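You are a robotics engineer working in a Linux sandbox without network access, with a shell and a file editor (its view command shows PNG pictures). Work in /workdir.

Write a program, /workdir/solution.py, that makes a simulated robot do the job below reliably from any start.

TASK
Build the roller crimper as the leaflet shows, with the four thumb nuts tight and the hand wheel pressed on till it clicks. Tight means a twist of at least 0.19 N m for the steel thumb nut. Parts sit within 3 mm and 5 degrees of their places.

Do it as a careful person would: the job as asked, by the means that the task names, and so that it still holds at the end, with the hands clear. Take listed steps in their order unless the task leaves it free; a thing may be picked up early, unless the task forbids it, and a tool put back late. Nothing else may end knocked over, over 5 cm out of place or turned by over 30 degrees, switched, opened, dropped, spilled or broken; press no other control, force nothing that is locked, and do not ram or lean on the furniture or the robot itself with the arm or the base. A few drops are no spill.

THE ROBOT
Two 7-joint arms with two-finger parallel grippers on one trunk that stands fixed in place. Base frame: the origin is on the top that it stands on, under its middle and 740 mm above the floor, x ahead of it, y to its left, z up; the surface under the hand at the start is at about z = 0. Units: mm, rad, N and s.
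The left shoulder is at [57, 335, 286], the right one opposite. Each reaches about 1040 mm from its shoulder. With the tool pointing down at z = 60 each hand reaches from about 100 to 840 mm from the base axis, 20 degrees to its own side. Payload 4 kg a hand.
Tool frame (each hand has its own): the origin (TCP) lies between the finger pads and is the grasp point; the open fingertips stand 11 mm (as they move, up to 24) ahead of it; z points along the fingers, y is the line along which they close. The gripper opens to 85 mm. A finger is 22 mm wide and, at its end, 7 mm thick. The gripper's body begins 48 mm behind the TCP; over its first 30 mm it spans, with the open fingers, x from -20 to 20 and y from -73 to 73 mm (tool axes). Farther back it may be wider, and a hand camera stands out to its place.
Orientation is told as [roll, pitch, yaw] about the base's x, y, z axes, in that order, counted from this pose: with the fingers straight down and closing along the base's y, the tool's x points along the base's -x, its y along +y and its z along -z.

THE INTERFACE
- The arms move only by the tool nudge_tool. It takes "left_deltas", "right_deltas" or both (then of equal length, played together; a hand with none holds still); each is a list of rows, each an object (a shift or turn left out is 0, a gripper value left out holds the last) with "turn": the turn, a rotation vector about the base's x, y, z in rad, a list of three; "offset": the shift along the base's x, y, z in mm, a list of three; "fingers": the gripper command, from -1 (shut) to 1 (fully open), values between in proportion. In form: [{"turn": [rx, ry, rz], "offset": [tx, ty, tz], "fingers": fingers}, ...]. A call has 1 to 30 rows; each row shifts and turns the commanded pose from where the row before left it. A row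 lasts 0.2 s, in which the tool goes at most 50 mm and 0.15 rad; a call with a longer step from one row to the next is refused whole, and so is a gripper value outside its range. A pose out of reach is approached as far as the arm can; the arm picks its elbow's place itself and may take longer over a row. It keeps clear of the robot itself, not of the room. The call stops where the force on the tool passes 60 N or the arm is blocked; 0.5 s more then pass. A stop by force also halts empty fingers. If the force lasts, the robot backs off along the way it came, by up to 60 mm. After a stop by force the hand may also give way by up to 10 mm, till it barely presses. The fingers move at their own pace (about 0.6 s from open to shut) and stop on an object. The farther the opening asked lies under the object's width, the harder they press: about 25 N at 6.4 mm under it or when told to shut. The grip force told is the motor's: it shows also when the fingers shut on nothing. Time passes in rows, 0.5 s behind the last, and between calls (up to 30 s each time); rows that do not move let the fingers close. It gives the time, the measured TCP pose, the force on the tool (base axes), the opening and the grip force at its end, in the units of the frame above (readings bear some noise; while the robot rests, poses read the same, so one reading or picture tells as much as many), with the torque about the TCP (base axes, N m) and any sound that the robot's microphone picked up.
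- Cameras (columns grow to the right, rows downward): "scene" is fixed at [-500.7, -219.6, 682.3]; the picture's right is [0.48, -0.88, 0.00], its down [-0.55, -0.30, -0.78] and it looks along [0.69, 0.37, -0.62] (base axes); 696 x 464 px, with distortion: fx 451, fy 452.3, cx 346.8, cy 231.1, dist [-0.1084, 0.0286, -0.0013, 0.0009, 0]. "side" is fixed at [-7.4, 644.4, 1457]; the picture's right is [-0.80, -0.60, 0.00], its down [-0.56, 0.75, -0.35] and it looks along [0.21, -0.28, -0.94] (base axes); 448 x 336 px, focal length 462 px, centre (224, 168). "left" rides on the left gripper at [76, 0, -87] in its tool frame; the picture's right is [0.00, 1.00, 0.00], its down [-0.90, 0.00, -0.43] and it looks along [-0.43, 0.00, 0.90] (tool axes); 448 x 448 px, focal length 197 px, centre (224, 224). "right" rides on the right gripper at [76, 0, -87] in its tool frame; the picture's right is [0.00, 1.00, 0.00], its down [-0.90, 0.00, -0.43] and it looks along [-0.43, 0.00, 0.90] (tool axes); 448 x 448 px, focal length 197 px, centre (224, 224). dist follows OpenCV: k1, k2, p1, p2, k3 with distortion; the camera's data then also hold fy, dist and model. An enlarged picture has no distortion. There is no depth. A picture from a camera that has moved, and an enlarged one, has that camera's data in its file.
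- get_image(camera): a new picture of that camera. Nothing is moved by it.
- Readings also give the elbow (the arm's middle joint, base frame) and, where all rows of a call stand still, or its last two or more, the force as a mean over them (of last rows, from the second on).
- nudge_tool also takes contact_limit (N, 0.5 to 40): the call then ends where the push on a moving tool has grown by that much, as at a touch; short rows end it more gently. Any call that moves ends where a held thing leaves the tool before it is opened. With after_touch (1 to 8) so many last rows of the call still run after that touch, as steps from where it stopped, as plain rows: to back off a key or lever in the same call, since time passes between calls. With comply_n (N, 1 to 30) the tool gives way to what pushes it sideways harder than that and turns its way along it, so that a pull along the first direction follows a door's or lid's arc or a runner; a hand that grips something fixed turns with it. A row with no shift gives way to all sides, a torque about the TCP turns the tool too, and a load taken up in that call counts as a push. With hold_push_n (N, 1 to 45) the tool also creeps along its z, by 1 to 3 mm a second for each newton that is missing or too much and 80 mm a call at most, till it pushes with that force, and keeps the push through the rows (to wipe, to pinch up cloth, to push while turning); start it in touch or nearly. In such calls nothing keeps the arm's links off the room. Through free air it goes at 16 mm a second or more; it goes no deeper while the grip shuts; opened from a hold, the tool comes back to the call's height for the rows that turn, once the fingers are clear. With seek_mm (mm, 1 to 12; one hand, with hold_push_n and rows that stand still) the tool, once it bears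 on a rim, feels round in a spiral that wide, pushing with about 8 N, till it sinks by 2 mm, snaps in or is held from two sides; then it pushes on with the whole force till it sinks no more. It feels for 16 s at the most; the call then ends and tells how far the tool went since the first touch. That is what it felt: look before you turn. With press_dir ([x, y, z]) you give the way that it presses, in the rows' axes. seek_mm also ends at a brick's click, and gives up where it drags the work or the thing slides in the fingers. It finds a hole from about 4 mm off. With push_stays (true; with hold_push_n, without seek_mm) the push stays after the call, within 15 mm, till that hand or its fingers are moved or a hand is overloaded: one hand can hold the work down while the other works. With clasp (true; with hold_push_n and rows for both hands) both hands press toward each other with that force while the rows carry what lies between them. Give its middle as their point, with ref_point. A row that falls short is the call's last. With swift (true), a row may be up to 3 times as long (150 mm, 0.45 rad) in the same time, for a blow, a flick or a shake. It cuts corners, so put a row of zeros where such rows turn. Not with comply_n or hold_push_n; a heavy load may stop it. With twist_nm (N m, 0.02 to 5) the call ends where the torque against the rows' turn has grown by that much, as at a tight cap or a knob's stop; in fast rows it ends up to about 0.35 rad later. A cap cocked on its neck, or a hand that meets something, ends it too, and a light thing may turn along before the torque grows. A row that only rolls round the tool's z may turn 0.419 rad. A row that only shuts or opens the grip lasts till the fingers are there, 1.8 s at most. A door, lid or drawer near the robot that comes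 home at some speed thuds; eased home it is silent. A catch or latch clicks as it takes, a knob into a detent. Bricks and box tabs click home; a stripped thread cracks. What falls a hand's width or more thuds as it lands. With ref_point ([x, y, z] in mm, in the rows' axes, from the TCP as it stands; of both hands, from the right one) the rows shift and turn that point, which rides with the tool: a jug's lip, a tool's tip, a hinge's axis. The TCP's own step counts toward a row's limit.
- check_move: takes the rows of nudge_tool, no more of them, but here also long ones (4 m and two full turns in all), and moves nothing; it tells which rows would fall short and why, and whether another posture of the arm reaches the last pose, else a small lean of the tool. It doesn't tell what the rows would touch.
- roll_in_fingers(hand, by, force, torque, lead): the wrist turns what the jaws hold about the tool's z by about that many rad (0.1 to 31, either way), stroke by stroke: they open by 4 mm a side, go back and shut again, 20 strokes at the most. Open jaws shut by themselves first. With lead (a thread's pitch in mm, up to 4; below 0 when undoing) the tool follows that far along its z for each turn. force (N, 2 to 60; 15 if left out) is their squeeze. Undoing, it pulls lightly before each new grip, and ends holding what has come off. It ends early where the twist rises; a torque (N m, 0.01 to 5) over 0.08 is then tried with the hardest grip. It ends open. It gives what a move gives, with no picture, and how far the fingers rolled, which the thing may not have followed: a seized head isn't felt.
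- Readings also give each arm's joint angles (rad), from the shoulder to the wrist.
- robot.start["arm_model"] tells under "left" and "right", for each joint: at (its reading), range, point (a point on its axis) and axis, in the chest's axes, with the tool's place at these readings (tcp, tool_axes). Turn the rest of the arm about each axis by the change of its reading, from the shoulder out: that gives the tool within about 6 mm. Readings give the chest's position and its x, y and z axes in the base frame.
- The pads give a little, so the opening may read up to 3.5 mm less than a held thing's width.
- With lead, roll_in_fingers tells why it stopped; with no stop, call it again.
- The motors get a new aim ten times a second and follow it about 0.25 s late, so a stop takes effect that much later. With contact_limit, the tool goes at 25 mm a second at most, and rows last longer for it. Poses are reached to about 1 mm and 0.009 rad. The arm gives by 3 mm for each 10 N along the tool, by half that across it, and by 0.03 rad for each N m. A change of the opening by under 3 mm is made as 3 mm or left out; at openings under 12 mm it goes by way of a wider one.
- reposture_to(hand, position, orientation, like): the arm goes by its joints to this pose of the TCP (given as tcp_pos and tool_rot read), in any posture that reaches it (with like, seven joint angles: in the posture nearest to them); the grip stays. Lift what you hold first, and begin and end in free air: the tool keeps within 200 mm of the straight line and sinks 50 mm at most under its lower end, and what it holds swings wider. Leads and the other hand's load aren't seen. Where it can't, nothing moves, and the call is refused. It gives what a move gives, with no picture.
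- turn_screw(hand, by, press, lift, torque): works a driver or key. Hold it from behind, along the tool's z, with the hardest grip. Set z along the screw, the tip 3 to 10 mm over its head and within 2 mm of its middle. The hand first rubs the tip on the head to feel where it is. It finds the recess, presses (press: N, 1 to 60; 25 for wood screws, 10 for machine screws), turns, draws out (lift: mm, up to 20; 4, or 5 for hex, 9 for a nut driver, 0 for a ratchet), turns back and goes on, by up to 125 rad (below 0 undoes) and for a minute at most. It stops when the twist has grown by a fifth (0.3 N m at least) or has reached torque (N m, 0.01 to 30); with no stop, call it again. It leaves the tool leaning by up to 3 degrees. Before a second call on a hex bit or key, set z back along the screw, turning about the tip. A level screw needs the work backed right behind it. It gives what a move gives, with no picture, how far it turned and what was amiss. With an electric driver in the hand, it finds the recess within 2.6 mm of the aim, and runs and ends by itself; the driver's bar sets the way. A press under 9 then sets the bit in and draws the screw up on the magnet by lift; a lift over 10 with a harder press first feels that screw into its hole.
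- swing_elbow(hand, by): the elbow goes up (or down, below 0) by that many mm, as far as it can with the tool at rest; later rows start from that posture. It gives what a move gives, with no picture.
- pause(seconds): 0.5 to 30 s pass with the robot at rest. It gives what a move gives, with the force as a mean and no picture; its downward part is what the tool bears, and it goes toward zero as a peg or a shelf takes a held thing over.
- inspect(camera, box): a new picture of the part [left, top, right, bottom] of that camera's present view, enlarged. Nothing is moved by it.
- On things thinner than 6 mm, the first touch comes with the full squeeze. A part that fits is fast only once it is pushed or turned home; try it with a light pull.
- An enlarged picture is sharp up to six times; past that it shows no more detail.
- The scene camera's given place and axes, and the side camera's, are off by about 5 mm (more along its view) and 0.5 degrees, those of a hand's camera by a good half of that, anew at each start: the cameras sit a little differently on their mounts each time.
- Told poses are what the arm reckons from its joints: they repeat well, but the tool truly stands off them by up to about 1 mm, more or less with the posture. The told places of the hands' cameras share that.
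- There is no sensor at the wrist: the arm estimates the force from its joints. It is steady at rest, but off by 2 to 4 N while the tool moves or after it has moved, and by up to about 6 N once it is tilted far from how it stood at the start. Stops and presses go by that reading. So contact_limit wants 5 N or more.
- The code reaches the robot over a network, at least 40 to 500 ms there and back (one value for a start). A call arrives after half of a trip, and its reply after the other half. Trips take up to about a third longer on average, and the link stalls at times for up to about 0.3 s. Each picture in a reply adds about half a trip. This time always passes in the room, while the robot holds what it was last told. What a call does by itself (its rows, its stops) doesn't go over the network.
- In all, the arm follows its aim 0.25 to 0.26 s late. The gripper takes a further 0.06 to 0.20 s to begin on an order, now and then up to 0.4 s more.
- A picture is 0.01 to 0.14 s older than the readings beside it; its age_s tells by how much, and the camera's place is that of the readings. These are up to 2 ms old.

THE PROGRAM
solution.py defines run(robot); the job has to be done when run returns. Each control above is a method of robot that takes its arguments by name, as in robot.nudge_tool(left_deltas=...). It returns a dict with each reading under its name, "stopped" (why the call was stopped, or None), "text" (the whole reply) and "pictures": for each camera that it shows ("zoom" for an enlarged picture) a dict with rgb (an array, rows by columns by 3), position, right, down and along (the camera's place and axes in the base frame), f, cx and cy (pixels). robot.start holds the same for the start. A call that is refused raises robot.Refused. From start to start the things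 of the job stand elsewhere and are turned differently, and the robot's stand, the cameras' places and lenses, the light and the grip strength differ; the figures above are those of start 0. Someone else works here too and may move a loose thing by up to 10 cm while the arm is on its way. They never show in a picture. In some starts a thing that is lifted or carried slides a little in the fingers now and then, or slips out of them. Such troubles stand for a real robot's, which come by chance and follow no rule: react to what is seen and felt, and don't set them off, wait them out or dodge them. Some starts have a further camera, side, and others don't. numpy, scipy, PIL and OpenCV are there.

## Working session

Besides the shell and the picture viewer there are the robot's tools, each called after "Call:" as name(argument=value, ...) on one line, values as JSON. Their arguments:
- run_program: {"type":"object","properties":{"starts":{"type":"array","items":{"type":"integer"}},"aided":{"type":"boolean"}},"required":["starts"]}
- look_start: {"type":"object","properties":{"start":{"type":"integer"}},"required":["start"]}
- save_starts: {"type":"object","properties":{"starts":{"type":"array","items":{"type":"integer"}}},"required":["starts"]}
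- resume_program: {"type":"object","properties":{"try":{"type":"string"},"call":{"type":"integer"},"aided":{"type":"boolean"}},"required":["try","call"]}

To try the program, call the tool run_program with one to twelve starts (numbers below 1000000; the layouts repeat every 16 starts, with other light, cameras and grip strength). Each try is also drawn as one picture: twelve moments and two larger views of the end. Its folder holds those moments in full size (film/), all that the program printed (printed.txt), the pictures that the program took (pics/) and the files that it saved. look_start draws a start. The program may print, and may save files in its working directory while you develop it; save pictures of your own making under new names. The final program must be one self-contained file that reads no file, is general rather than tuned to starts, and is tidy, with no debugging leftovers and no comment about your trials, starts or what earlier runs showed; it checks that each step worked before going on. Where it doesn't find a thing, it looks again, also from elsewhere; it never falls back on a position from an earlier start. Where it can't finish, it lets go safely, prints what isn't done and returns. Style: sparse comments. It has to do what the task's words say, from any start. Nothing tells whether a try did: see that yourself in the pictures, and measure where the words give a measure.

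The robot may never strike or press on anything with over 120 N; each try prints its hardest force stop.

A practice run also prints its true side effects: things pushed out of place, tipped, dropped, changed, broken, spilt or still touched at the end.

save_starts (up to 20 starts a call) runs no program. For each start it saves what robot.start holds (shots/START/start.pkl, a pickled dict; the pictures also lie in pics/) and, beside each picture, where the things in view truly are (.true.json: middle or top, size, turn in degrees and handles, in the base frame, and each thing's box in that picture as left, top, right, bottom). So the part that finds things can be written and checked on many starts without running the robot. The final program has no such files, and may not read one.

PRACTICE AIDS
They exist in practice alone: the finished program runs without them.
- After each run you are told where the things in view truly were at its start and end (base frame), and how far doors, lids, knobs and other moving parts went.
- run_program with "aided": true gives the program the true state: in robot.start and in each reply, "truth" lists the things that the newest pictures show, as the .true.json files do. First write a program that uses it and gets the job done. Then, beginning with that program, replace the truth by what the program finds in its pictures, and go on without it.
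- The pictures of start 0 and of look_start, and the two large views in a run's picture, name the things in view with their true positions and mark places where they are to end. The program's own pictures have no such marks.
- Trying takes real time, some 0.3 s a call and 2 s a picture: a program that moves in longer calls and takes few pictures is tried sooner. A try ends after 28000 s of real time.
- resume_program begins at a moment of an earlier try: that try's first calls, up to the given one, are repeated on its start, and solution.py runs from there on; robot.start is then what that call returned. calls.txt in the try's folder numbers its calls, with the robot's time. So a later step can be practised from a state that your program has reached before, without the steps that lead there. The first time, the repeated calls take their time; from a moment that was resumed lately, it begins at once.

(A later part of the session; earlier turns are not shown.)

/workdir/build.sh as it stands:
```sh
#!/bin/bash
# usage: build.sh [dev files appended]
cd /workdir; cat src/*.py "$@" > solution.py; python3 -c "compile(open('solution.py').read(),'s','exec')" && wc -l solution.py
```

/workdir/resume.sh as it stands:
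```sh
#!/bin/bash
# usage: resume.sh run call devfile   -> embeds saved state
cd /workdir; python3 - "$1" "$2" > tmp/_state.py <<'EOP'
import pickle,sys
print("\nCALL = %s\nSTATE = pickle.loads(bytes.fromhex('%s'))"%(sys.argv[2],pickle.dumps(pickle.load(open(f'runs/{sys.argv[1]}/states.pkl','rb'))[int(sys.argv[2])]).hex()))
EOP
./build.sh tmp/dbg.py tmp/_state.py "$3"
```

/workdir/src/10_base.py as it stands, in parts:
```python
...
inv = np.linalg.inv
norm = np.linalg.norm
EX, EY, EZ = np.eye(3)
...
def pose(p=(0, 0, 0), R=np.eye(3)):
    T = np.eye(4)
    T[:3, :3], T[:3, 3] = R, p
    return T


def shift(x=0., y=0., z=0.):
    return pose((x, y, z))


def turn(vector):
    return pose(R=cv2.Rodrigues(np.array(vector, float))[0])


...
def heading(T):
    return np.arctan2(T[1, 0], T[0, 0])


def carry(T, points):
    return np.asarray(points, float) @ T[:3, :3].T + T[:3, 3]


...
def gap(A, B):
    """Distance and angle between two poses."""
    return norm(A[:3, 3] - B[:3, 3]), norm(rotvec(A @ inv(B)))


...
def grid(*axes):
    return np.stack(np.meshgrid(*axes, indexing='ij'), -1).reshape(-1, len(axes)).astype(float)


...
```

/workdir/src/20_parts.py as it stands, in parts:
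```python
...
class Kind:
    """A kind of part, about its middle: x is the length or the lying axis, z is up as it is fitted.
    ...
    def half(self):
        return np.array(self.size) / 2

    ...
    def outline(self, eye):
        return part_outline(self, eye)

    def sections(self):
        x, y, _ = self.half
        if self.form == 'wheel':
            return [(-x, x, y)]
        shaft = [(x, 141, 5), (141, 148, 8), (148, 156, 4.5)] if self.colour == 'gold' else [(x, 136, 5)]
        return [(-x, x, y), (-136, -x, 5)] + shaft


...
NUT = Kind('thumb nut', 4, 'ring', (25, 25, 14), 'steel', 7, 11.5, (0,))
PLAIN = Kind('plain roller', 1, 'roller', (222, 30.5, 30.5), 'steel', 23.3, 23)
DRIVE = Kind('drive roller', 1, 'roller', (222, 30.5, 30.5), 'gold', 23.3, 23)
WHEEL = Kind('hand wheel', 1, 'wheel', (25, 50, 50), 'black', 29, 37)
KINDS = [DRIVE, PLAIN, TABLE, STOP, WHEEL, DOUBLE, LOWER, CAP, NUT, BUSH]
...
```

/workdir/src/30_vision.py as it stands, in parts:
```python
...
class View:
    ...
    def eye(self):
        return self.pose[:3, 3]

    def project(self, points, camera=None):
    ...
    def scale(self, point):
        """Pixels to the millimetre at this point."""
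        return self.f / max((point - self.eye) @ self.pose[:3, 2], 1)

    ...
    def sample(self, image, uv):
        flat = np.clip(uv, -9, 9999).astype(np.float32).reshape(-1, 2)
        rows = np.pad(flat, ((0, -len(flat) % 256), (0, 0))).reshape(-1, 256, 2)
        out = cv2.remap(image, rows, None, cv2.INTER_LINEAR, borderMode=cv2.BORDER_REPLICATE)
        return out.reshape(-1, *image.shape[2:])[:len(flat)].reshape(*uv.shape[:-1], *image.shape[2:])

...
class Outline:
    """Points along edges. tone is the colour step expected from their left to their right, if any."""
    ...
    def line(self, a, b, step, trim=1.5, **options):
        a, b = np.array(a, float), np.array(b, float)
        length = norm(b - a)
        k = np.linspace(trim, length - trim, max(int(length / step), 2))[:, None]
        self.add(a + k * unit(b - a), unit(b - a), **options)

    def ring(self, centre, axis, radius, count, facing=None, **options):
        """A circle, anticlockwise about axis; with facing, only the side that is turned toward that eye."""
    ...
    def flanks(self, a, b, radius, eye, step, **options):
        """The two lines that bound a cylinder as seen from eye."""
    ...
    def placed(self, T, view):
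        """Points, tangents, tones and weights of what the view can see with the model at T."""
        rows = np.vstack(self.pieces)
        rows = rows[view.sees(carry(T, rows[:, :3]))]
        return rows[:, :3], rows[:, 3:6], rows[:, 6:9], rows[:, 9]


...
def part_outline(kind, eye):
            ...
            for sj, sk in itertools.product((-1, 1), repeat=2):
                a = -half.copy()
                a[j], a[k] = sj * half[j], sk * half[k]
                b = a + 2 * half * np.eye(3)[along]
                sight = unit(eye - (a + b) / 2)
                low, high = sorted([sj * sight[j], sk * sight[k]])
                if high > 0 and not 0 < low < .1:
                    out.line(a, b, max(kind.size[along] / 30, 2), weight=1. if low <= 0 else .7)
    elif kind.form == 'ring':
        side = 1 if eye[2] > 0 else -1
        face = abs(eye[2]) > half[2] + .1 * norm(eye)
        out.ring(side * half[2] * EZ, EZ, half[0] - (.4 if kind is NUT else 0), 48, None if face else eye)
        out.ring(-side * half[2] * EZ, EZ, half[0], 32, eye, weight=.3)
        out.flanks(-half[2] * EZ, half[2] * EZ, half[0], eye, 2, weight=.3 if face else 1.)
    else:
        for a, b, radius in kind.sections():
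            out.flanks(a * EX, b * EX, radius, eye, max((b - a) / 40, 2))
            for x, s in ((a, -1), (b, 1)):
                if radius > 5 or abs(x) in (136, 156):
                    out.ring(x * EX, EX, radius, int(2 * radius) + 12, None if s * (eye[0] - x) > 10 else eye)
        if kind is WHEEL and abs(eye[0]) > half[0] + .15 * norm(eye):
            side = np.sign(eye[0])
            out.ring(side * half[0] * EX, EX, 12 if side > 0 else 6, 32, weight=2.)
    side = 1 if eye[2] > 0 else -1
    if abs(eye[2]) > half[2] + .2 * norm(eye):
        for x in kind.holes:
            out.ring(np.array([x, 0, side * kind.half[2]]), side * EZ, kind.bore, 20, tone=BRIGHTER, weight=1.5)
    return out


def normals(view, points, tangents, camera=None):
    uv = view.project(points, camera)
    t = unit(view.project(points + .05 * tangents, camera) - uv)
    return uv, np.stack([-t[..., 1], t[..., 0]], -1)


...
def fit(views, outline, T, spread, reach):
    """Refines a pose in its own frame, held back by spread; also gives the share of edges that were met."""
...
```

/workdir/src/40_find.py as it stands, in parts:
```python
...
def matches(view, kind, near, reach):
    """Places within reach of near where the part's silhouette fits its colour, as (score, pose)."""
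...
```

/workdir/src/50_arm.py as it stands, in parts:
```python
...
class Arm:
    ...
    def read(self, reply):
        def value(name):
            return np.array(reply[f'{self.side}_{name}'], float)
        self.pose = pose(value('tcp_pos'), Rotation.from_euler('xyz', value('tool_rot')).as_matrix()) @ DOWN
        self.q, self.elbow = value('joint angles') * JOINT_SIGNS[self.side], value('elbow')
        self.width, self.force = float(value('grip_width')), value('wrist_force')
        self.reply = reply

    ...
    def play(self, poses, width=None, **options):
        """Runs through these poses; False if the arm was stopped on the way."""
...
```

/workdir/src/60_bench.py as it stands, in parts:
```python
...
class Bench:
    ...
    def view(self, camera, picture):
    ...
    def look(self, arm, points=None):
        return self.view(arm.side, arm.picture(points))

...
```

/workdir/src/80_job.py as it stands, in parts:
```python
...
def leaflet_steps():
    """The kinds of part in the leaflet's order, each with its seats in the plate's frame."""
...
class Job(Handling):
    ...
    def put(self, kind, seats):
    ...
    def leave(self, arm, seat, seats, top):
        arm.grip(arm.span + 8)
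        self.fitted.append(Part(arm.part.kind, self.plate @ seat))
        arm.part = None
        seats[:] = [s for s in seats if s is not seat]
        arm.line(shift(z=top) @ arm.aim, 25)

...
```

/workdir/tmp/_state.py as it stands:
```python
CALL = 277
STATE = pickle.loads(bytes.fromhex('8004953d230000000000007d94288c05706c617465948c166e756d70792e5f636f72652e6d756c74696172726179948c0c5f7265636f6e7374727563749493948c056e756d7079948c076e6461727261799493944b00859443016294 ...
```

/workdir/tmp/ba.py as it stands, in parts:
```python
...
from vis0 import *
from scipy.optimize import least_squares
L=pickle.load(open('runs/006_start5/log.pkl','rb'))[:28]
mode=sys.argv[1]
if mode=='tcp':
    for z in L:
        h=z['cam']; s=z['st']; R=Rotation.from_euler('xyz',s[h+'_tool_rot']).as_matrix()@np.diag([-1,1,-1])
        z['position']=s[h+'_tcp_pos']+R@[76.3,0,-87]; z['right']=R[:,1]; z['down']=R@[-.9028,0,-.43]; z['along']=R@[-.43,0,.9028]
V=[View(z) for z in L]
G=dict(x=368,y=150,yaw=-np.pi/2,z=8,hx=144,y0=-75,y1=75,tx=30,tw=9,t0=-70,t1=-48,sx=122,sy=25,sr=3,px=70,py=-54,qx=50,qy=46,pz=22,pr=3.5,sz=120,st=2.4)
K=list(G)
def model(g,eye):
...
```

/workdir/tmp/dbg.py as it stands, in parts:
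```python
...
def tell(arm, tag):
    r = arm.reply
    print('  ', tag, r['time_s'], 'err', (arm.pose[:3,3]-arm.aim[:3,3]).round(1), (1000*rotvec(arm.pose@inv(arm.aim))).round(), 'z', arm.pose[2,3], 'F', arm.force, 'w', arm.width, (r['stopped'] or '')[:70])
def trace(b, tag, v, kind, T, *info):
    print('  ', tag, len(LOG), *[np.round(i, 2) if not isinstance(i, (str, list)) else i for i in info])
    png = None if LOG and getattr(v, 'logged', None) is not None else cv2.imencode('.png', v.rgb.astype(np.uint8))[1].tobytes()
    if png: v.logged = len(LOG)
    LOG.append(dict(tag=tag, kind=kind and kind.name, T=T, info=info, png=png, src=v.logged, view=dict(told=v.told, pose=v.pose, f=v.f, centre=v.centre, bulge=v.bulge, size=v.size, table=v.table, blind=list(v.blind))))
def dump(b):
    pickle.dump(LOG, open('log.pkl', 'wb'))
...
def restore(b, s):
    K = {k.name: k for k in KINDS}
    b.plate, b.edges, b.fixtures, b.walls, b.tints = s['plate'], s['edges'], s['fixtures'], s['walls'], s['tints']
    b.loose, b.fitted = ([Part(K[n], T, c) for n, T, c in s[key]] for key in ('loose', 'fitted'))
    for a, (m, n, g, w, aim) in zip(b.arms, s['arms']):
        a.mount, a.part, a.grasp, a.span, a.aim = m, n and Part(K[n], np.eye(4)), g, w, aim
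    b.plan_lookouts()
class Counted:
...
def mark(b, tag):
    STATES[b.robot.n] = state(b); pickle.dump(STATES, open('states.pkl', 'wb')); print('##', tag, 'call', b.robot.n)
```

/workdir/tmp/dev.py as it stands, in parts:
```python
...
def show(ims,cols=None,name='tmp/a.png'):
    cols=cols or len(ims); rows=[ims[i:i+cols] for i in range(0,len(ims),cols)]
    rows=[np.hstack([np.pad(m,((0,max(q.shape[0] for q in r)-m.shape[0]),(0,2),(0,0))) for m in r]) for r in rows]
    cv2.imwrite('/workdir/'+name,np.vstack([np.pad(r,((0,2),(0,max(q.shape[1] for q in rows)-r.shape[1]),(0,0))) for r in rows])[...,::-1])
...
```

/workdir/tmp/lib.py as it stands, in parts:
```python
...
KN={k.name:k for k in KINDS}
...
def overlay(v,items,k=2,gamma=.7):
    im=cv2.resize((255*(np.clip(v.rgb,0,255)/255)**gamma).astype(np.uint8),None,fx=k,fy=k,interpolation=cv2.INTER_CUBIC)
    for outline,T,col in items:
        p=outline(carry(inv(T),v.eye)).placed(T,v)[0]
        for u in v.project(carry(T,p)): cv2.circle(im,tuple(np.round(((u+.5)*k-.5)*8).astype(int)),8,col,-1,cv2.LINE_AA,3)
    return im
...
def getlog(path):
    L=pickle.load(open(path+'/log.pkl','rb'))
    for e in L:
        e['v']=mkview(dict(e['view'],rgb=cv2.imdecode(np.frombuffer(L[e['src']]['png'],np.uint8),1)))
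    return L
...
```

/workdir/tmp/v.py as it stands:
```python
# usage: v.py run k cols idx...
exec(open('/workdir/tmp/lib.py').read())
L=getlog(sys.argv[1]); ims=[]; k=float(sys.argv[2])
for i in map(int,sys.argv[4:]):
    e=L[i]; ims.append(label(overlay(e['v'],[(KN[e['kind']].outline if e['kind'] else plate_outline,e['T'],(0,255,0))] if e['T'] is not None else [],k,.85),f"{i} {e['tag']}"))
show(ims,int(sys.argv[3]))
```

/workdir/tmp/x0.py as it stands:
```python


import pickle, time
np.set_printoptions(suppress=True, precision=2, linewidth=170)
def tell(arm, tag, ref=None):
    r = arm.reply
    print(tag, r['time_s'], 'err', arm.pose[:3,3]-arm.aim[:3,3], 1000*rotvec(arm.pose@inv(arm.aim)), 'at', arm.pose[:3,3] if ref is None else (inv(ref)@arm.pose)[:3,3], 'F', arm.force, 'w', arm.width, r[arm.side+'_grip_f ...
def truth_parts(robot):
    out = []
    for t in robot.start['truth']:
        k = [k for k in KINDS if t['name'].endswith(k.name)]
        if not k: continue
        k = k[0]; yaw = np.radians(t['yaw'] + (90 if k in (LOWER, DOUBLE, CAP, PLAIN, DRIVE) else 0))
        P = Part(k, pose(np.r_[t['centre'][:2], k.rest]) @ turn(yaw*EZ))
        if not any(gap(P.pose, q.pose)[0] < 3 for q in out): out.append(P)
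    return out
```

Call:
resume_program(try="013_start2", call=299, aided=true)

```text
start 2: the program ran to its end; ended at 808 s after 22 calls; force stops 0; side effects: none; picture: runs/015_start2/film.png
truly, at the start (base frame, mm): lower bearing block middle [180.0, -86.0, 13.0], turned -49.0 degrees; lower bearing block middle [494.0, -191.0, 13.0], turned -61.0 degrees; plain roller middle [296.0, 334.0, 23.0], turned -86.0 degrees; double bearing block middle [242.0, -327.0, 15.0], turned 70.0 degrees; double bearing block middle [486.0, -20.0, 15.0], turned -151.0 degrees; drive roller middle [380.0, 420.0, 23.0], turned -87.0 degrees; bearing cap middle [352.0, -284.0, 14.0], turned 62.0 degrees; bearing cap middle [543.0, -265.0, 14.0], turned -32.0 degrees; spring bush middle [437.0, -122.0, 8.0], turned -145.0 degrees; spring bush middle [230.0, 49.0, 8.0], turned 64.0 degrees; spring bush middle [484.0, -134.0, 8.0], turned -153.0 degrees; spring bush middle [196.0, -177.0, 8.0], turned 37.0 degrees; feed table middle [366.0, 491.0, 20.0], turned -1.0 degrees; depth stop middle [383.0, 648.0, 26.0], turned -70.0 degrees; steel thumb nut middle [111.0, -170.0, 7.0], turned 0.0 degrees; steel thumb nut middle [246.0, -103.0, 7.0], turned 30.0 degrees
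truly, at the end (base frame, mm): lower bearing block middle [368.0, 272.0, 23.0], turned 90.0 degrees; lower bearing block middle [368.0, 28.0, 23.0], turned -90.0 degrees; plain roller middle [367.0, 149.0, 36.0], turned 180.0 degrees; double bearing block middle [368.0, 28.0, 51.0], turned 90.0 degrees; double bearing block middle [367.0, 272.0, 51.0], turned -90.0 degrees; drive roller middle [368.0, 141.0, 65.0], turned -180.0 degrees; bearing cap middle [367.0, 273.0, 80.0], turned 90.0 degrees; bearing cap middle [368.0, 29.0, 80.0], turned -90.0 degrees; spring bush middle [343.0, 272.0, 102.0], turned -115.0 degrees; spring bush middle [392.0, 272.0, 102.0], turned 113.0 degrees; spring bush middle [393.0, 28.0, 102.0], turned -145.0 degrees; spring bush middle [343.0, 28.0, 102.0], turned 68.0 degrees; feed table middle [366.0, 491.0, 20.0], turned -1.0 degrees; depth stop middle [383.0, 648.0, 26.0], turned -70.0 degrees; steel thumb nut middle [111.0, -170.0, 7.0], turned 0.0 degrees; steel thumb nut middle [392.0, 272.0, 117.0], turned 33.0 degrees
start [([392.0, 272.0, 117.0], 44.0)]
4.19 times; it has an f, cx and cy of its own
0.2 11.4 [ 0.22  0.37 -0.48  2.1   0.24  0.72 -0.16] [393.2 272.3 136.4] ['fingers rolled: 0.017', 'strokes: 2', 'stopped: the twist at the wrist rose to the torque asked for']
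after [([392.0, 272.0, 117.0], 45.0)]
0.3 10.9 [ 0.08  0.34 -0.31  2.11  0.15  0.7  -0.66] [393.1 272.7 136. ] ['fingers rolled: 0.035', 'strokes: 2', 'stopped: the twist at the wrist rose to the torque asked for']
after [([392.0, 272.0, 117.0], 44.0)]
0.4 11.5 [ 0.06  0.34 -0.28  2.1   0.14  0.71 -0.72] [393.4 272.8 135.8] ['fingers rolled: 0.035', 'strokes: 2', 'stopped: the twist at the wrist rose to the torque asked for']
after [([392.0, 272.0, 117.0], 40.0)]
0.5 18.1 [ 0.34  0.4  -0.66  2.1   0.37  0.74  1.44] [391.9 272.  135.9] ['fingers rolled: 2.496', 'strokes: 3']
after [([392.0, 272.0, 117.0], 36.0)]
0.6 9.8 [ 0.34  0.41 -0.66  2.09  0.37  0.75  1.7 ] [392.8 272.3 135. ] ['fingers rolled: 2.496', 'strokes: 2']
after [([392.0, 272.0, 117.0], 35.0)]
0.8 8.6 [ 0.34  0.41 -0.65  2.1   0.36  0.74  1.71] [392.5 272.1 134.5] ['fingers rolled: 2.496', 'strokes: 2']
after [([392.0, 272.0, 117.0], 34.0)]
1.2 8.6 [ 0.32  0.4  -0.64  2.1   0.36  0.74  1.7 ] [391.9 272.8 134.4] ['fingers rolled: 2.496', 'strokes: 2']
after [([392.0, 272.0, 117.0], 33.0)]
```

```bash
cd /workdir && cat > tmp/x6.py <<'EOF'
def extra(arm): return [l for l in arm.reply['text'].split('\n') if not l.startswith(('left', 'right', 'chest', 'time'))]
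def special(self, arm, target, height, seat, seats, top):
    goal = target @ inv(arm.grasp) @ inv(arm.pose) @ arm.aim
    out = target[:3, 0]
    def left(tag): tell(arm, f'{tag} left {(inv(target) @ arm.pose @ arm.grasp)[:3, 3]} {extra(arm)}')
    def shot(tag): trace(self, tag, self.look(arm, carry(target, grid((-45, 35), (-30, 30), (-25, 25)))), WHEEL, arm.pose @ arm.grasp)
    print('grasp', arm.grasp)
    arm.line(shift(*16 * out) @ goal, 10, rest=1); left('before'); shot('before')
    mark(self, 'before')
    arm.line(shift(*-8 * out) @ goal, 2, contact_limit=6); left('touch'); shot('touch')
    for f in (10, 20, 30):
        arm.play([arm.aim] * 8, hold_push_n=f, press_dir=(-out).tolist()); left(f'push {f}'); shot('pushed')
    self.leave(arm, seat, seats, top)
    shot('left')
Job.special = special
def run(robot):
    b = Job(Counted(robot, CALL)); restore(b, STATE)
    try:
        for kind, seats in leaflet_steps():
            if kind is NUT: continue
            seats = [s for s in seats if not any(p.kind is kind and gap(p.pose, b.plate @ s)[0] < 5 for p in b.fitted)]
            while seats:
                mark(b, kind.name)
                b.put(kind, seats)
    finally:
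        dump(b)
EOF
./resume.sh 012_start2 277 tmp/x6.py
```

```text
1340 solution.py
```

Call:
resume_program(try="012_start2", call=277)

```text
start 2: the program crashed; ended at 548 s after 28 calls; force stops 0; side effects: none; picture: runs/016_start2/film.png
truly, at the start (base frame, mm): lower bearing block middle [180.0, -86.0, 13.0], turned -49.0 degrees; lower bearing block middle [494.0, -191.0, 13.0], turned -61.0 degrees; plain roller middle [296.0, 334.0, 23.0], turned -86.0 degrees; double bearing block middle [242.0, -327.0, 15.0], turned 70.0 degrees; double bearing block middle [486.0, -20.0, 15.0], turned -151.0 degrees; drive roller middle [380.0, 420.0, 23.0], turned -87.0 degrees; bearing cap middle [352.0, -284.0, 14.0], turned 62.0 degrees; bearing cap middle [543.0, -265.0, 14.0], turned -32.0 degrees; spring bush middle [437.0, -122.0, 8.0], turned -145.0 degrees; spring bush middle [230.0, 49.0, 8.0], turned 64.0 degrees; spring bush middle [484.0, -134.0, 8.0], turned -153.0 degrees; spring bush middle [196.0, -177.0, 8.0], turned 37.0 degrees; feed table middle [366.0, 491.0, 20.0], turned -1.0 degrees; depth stop middle [383.0, 648.0, 26.0], turned -70.0 degrees; steel thumb nut middle [111.0, -170.0, 7.0], turned 0.0 degrees; steel thumb nut middle [246.0, -103.0, 7.0], turned 30.0 degrees
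truly, at the end (base frame, mm): lower bearing block middle [369.0, 272.0, 23.0], turned 90.0 degrees; lower bearing block middle [368.0, 28.0, 23.0], turned -90.0 degrees; plain roller middle [368.0, 149.0, 35.0], turned 180.0 degrees; double bearing block middle [368.0, 28.0, 51.0], turned 90.0 degrees; double bearing block middle [368.0, 272.0, 51.0], turned -90.0 degrees; drive roller middle [368.0, 141.0, 65.0], turned -180.0 degrees; bearing cap middle [368.0, 273.0, 80.0], turned 90.0 degrees; bearing cap middle [368.0, 29.0, 80.0], turned -90.0 degrees; spring bush middle [343.0, 272.0, 102.0], turned -115.0 degrees; spring bush middle [393.0, 272.0, 102.0], turned 113.0 degrees; spring bush middle [393.0, 28.0, 102.0], turned -145.0 degrees; spring bush middle [343.0, 28.0, 102.0], turned 68.0 degrees; feed table middle [366.0, 491.0, 20.0], turned -1.0 degrees; depth stop middle [383.0, 648.0, 26.0], turned -70.0 degrees; steel thumb nut middle [111.0, -170.0, 7.0], turned 0.0 degrees; steel thumb nut middle [246.0, -103.0, 7.0], turned 30.0 degrees
## hand wheel call 277
plan hand wheel left [ 392. -196.] 0.52 0.0 64 [-1.02  0.48  0.4   1.71 -0.21  0.99  0.07]
   swing [-1.26  0.61] [-1.15  0.34] 1.5 1.3 
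   measure 0 0.67
   fitted 1 0.21 [-7.43  1.91]
plan hand wheel left [ 387. -195.] 1.45 0.0 64 [-0.81 -0.08  0.19  1.83  0.02  1.4  -0.01]
   measure 2 0.61
   fitted 3 0.16 [-2.52 -0.69]
plan hand wheel left [ 387. -195.] 1.45 0.0 64 [-0.77 -0.08  0.16  1.83  0.01  1.39 -0.01]
   measure 4 0.61
   fitted 5 0.21 [-2.54 -1.12]
Traceback (most recent call last):
  File "solution.py", line 1338, in run
    b.put(kind, seats)
    ~~~~~^^^^^^^^^^^^^
  File "solution.py", line 1246, in put
    arm = self.fetch(kind, seats)
  File "solution.py", line 1192, in fetch
    raise Trouble(f'the {kind.name} could not be picked up')
<run_path>.Trouble: the hand wheel could not be picked up
```

```bash
cd /workdir && python3 tmp/v.py runs/016_start2 1.3 3 0 1 5
```

```text
(no output)
```

View /workdir/tmp/a.png

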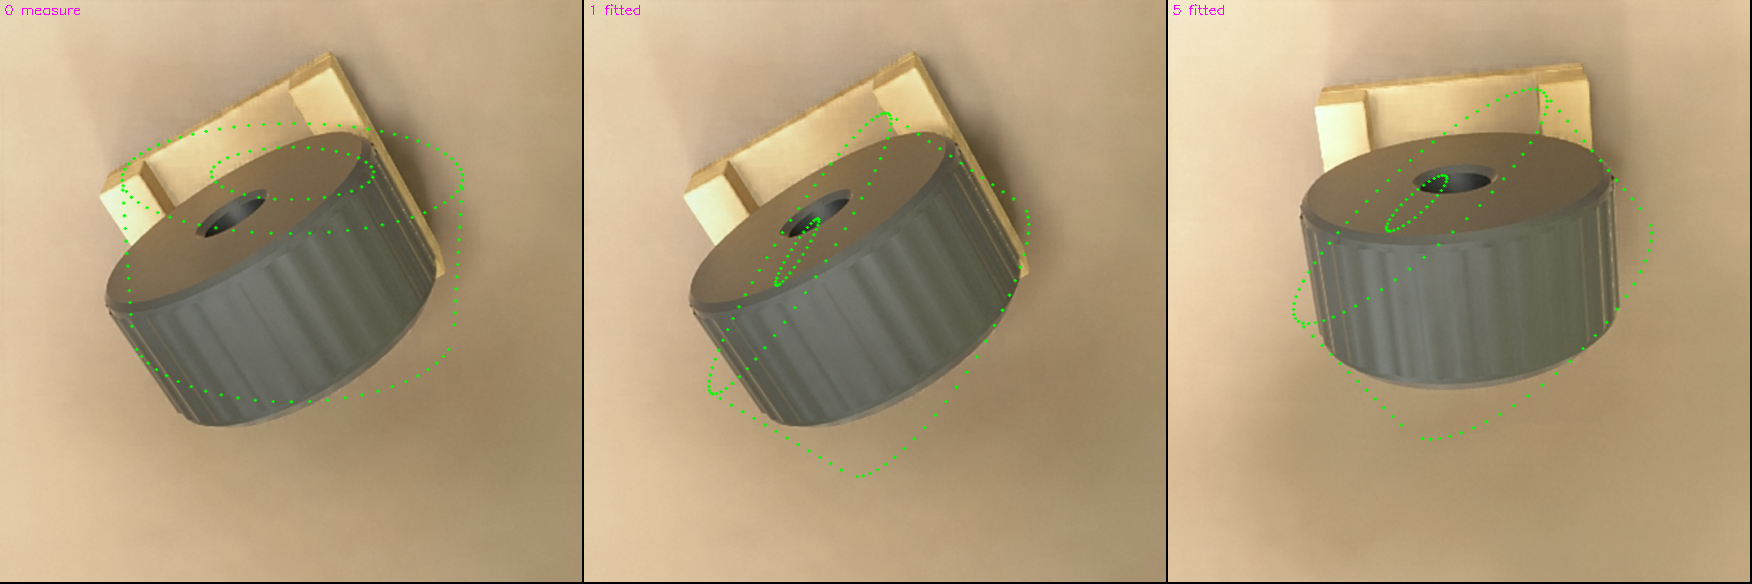

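```bash
cd /workdir && cat > tmp/t4.py <<'EOF'
exec(open('/workdir/tmp/lib.py').read())
from scipy.optimize import minimize
L=getlog('runs/016_start2'); vs=[L[0]['v'],L[2]['v']]
def grads(v,s):
    g=cv2.GaussianBlur(np.log(v.rgb+20),(0,0),s); return np.dstack([cv2.Sobel(g,-1,1,0),cv2.Sobel(g,-1,0,1)])
def wheel(p):
    h,r,c,b=p
    def f(eye):
        o=Outline(); o.flanks((-h+c)*EX,(h-c)*EX,r,eye,1)
        o.ring(-h*EX,EX,r-c,80); o.ring((-h+c)*EX,EX,r,80,eye); o.ring((h-c)*EX,EX,r,80,eye); o.ring(-h*EX,EX,b,40); return o
    return f
def place(x): return shift(*x[:3])@turn(x[3]/20*EZ)
def score(x,G):
    s=0;T=place(x)
    for v,g in zip(vs,G):
        p,t,_,w=wheel(x[4:])(carry(inv(T),v.eye)).placed(T,v); uv,n=normals(v,carry(T,p),t@T[:3,:3].T)
        a=np.dstack([v.sample(g[...,:3].copy(),uv),v.sample(g[...,3:].copy(),uv)]); s+=np.sqrt(norm(np.einsum('ncd,nd->nc',a,n),axis=1)).mean()
    return -s
T0=L[5]['T']; best=None
G=[grads(v,6) for v in vs]
c=[(score(np.r_[T0[0,3]+dx,T0[1,3]+dy,29,yaw*20,12.5,25,1,6.5],G),dx,dy,yaw) for dx in(-4,0,4) for dy in (-4,0,4) for yaw in np.arange(0,6.28,.1)]
_,dx,dy,yaw=min(c); x=np.r_[T0[0,3]+dx,T0[1,3]+dy,29,yaw*20,12.5,25,1,6.5]
for s in (5,3,1.5,1):
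    G=[grads(v,s) for v in vs]; r=minimize(score,x,args=(G,),method='Nelder-Mead',options=dict(initial_simplex=np.r_[[x],x+np.eye(8)*s*.3],maxfev=1500)); x=r.x; print(s,r.fun,x)
show([overlay(v,[(wheel(x[4:]),place(x),(0,255,0))],1.6) for v in vs])
EOF
python3 tmp/t4.py
```

```text
5 -0.8613558165583914 [ 390.17 -194.95   27.43   87.73   13.54   26.33    2.04    6.89]
3 -0.9089511302090294 [ 391.78 -193.84   30.96   87.99   12.89   25.81    1.62    7.1 ]
1.5 -0.9718829617962675 [ 392.13 -193.84   30.94   87.93   12.72   25.98    1.59    7.01]
1 -1.0045907430279128 [ 392.18 -193.88   30.94   87.95   12.81   26.04    1.56    7.  ]
```

View /workdir/tmp/a.png

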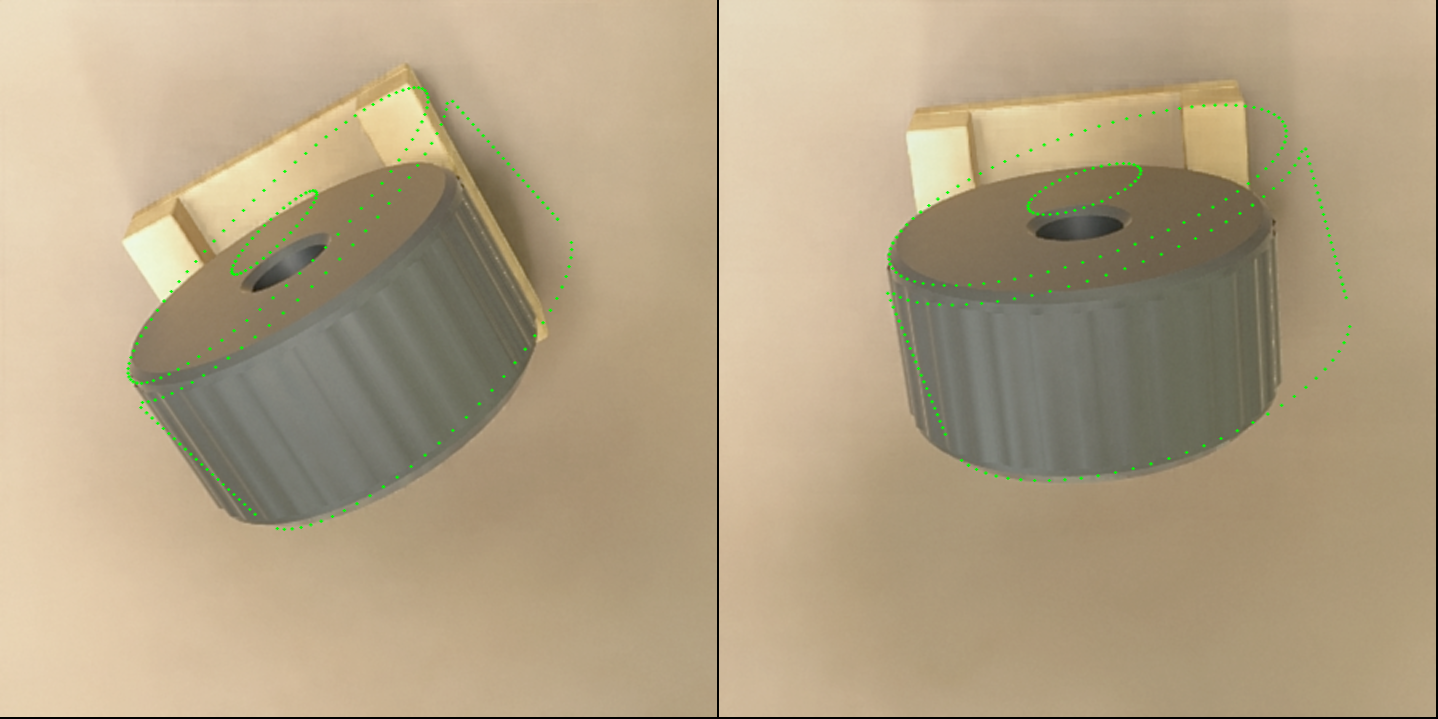

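```bash
cd /workdir && python3 - <<'EOF'
s=open('tmp/t4.py').read()
a=s.index('T0=L[5]'); b=s.index('for s in (5,3')
s=s[:a]+'''
from scipy.optimize import least_squares
pts=[[(130,372),(455,175),(286.5,262.5)],[(173,255),(552,215),(361,223.5)]]
def res(y):
    T=place(y); P=carry(T,[(-11,y[4],0),(-11,-y[4],0),(-11,0,0)])
    return np.r_[[(v.project(P)+.5)*1.6-p for v,p in zip(vs,np.array(pts))]].ravel()
r=min((least_squares(res,[390,-195,29,a*20,24]) for a in range(6)),key=lambda r:r.cost); print(r.x,r.cost)
x=np.r_[r.x[:4],11,abs(r.x[4])+1,1,6]
if r.x[4]<0: pass
'''+s[b:].replace('(5,3,1.5,1)','(2,1.5,1)')
open('tmp/t4.py','w').write(s)
EOF
python3 tmp/t4.py
```

```text
[ 387.55 -195.1    31.74   84.25  -23.08] 154.42420305272373
2 -1.4305436113427445 [ 388.13 -194.76   31.36   83.46   11.31   23.75    1.3     5.79]
1.5 -1.60632262173179 [ 386.8  -195.46   28.57   83.58   11.8    23.93    1.83    6.09]
1 -1.9933018119737673 [ 387.   -194.86   29.67   83.5    11.52   23.26    1.12    6.07]
```

View /workdir/tmp/a.png

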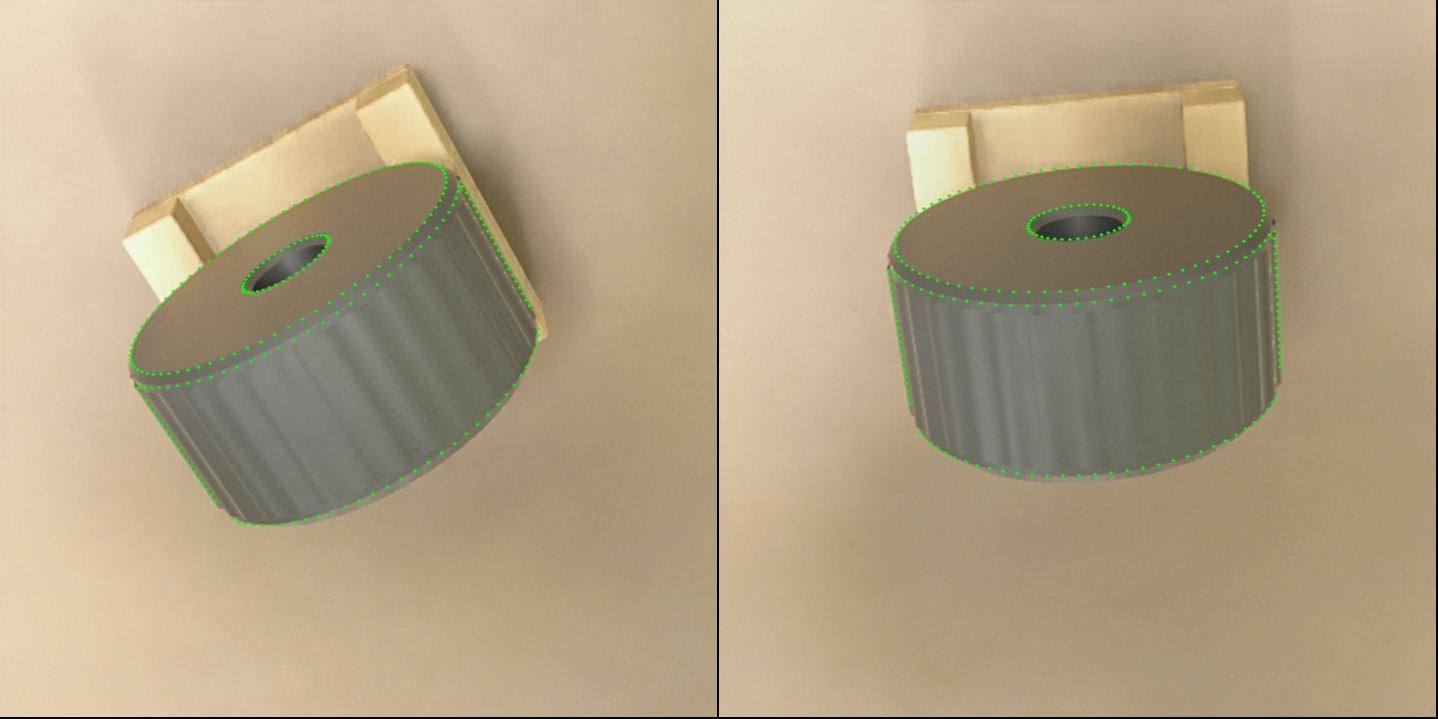

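```bash
cd /workdir && python3 - <<'EOF'
import re
s=open('src/20_parts.py').read()
s=s.replace("WHEEL = Kind('hand wheel', 1, 'wheel', (25, 50, 50), 'black', 29, 37)","WHEEL = Kind('hand wheel', 1, 'wheel', (23, 46.5, 46.5), 'black', 29.7, 33)")
open('src/20_parts.py','w').write(s)
s=open('src/30_vision.py').read()
a=s.index("    elif kind.form == 'ring':\n        side"); b=s.index("    side = 1 if eye[2] > 0 else -1\n    if abs(eye[2]) > half[2] + .2")
s=s[:a]+'''    elif kind.form == 'ring':
        ends = np.array([-3 if kind is NUT else -half[2], half[2]])[:, None] * EZ
        for end, side in zip(ends, (-1, 1)):
            face = side * (eye - end)[2] > .1 * norm(eye)
            out.ring(end, EZ, half[0], 40, None if face else eye, weight=1. if face else .4)
        out.flanks(*ends, half[0], eye, 2, weight=.4)
    elif kind is WHEEL:
        x, radius = half[:2]
        out.flanks((1 - x) * EX, (x - 1) * EX, radius, eye, 1.5)
        for side in (-1, 1):
            face = side * eye[0] > x + .1 * norm(eye)
            out.ring(side * x * EX, EX, radius - 1.1, 60, None if face else eye)
            if face:
                out.ring(side * x * EX, EX, 12 if side > 0 else 6.1, 24, weight=1.5)
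    else:
        for a, b, radius in kind.sections():
            out.flanks(a * EX, b * EX, radius, eye, max((b - a) / 40, 2))
            for x, s in ((a, -1), (b, 1)):
                if radius > 5 or abs(x) in (136, 156):
                    out.ring(x * EX, EX, radius, int(2 * radius) + 12, None if s * (eye[0] - x) > 10 else eye)
'''+s[b:]
s+='''

def sweep(view, outline, poses, offsets, step):
    """Tries the outline at each pose plus each offset; the best (agreement, pose) for each pose."""
    smooth = cv2.GaussianBlur(view.rgb, (0, 0), 1.2)
    gx, gy = (cv2.Sobel(smooth, -1, *order) / 8 for order in ((1, 0), (0, 1)))
    grain = np.dstack([(gx * gx - gy * gy).sum(2), 2 * (gx * gy).sum(2)]) / \\
        ((gx * gx + gy * gy).sum(2, keepdims=True) + 8)
    grain = cv2.GaussianBlur(grain, (0, 0), .45 * step * view.scale(poses[0][:3, 3]))
    found = []
    for T in poses:
        points, tangents, _, weights = outline(carry(inv(T), view.eye)).placed(T, view)
        if len(points) >= 8:
            points = carry(T, points)
            nx, ny = normals(view, points, tangents @ T[:3, :3].T)[1].T
            expected = np.c_[nx * nx - ny * ny, 2 * nx * ny] * weights[:, None] / max(weights.sum(), 25)
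            scores = (view.sample(grain, view.project(points + offsets[:, None])) * expected).sum((1, 2))
            found.append((scores.max(), shift(*offsets[scores.argmax()]) @ T))
    return sorted(found, key=lambda item: -item[0])
'''
open('src/30_vision.py','w').write(s)
EOF
cat > tmp/t5.py <<'EOF'
exec(open('/workdir/tmp/lib.py').read())
ims=[]
for run in sys.argv[1:]:
  L=getlog(run)
  for i,e in enumerate(L):
    if e['tag']!='measure': continue
    v,kind=e['v'],KN[e['kind']]; t0=time.time(); near=e['T'][:3,3].copy(); near[2]=kind.rest
    f=matches(v,kind,near,14+.1*kind.size[0])
    if not f: print(i,'none'); continue
    T=f[0][1]; r=np.arange(-7,7.1,1)
    yaws=[0] if kind.form=='ring' else np.arange(0,6.28,.07) if kind is WHEEL else np.arange(-4,5)*2/kind.size[0]
    if kind is DRIVE: yaws=np.r_[yaws,yaws+np.pi]
    S=sweep(v,kind.outline,[T@turn(a*EZ) for a in yaws],grid(r,r,[0]),1)
    T2,share=fit([v],kind.outline,S[0][1],[5, 5, .01, 1e-4, 1e-4, 1e-4 if kind.form == 'ring' else .08],1.5)
    d=inv(T)@T2; d0=inv(L[i+1]['T'])@T2
    print(i,kind.name,round(f[0][0],2),'sweep',np.round([s[0] for s in S[:4]],2),'share',round(share,2),'old',round(L[i+1]['info'][0],2),'vs colour',d[:2,3],round(heading(d),3),'vs old',d0[:2,3],round(heading(d0),3),round(time.time()-t0,2))
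    if kind in (WHEEL,NUT,PLAIN,DRIVE): ims.append(overlay(v,[(kind.outline,T2,(0,255,0))],1.25,.85))
show(ims,3)
EOF
python3 tmp/t5.py runs/012_start2 runs/013_start2 runs/016_start2
```

```text
0 lower bearing block 0.94 sweep [0.72 0.62 0.59 0.42] share 1.0 old 1.0 vs colour [1.07 0.01] -0.03 vs old [0. 0.] -0.0 0.13
4 lower bearing block 0.97 sweep [0.79 0.72 0.53 0.47] share 0.92 old 0.92 vs colour [-1.1   0.12] -0.017 vs old [-0.01 -0.  ] -0.0 0.1
8 plain roller 0.94 sweep [0.66 0.64 0.64 0.62] share 0.72 old 0.67 vs colour [-0.22  1.33] 0.013 vs old [0.01 1.37] 0.022 0.14
12 double bearing block 0.91 sweep [0.81 0.78 0.56 0.52] share 0.9 old 0.9 vs colour [-1.55 -0.55] -0.01 vs old [-0.    0.01] 0.0 0.1
16 double bearing block 0.83 sweep [0.82 0.69 0.66 0.47] share 0.99 old 0.35 vs colour [-5.65 -0.02] -0.033 vs old [-4.41  0.19] -0.005 0.09
18 double bearing block 0.92 sweep [0.82 0.67 0.64 0.42] share 1.0 old 1.0 vs colour [-2.04 -0.69] -0.028 vs old [0. 0.] -0.0 0.09
22 drive roller 0.88 sweep [0.57 0.56 0.56 0.51] share 0.63 old 0.64 vs colour [-3.18 -2.45] 0.006 vs old [-3.26 -0.46] 0.002 0.2
26 bearing cap 1.0 sweep [0.86 0.76 0.66 0.47] share 1.0 old 1.0 vs colour [-1.54  0.41] 0.032 vs old [ 0. -0.] 0.0 0.1
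30 bearing cap 1.0 sweep [0.82 0.77 0.6  0.53] share 1.0 old 1.0 vs colour [ 0.97 -0.64] -0.038 vs old [-0.  0.] -0.0 0.1
34 spring bush 0.96 sweep [0.74] share 0.82 old 0.84 vs colour [-0.01  0.87] -0.0 vs old [-0.01 -0.  ] 0.0 0.05
38 spring bush 0.89 sweep [0.73] share 0.82 old 0.84 vs colour [0.15 0.28] -0.0 vs old [-0.01 -0.  ] 0.0 0.05
42 spring bush 0.98 sweep [0.73] share 0.81 old 0.82 vs colour [0.75 0.32] -0.0 vs old [-0.01 -0.01] 0.0 0.05
46 spring bush 0.91 sweep [0.68] share 0.83 old 0.84 vs colour [0.8  0.47] -0.0 vs old [-0.01 -0.01] 0.0 0.05
0 thumb nut 0.88 sweep [0.62] share 0.79 old 0.5 vs colour [ 0.76 -2.4 ] -0.0 vs old [-0.03  0.46] -0.0 0.04
0 hand wheel 0.76 sweep [0.6  0.51 0.48 0.45] share 0.88 old 0.21 vs colour [ 2.83 -0.91] 2.922 vs old [-3.33  2.15] -0.447 0.28
2 hand wheel 0.7 sweep [0.55 0.5  0.45 0.39] share 0.9 old 0.16 vs colour [ 2.91 -0.64] 3.019 vs old [-2.22  1.26] -0.5 0.28
4 hand wheel 0.69 sweep [0.6  0.53 0.49 0.43] share 0.91 old 0.21 vs colour [ 1.48 -0.5 ] 3.022 vs old [-2.5   0.46] -0.601 0.28
```

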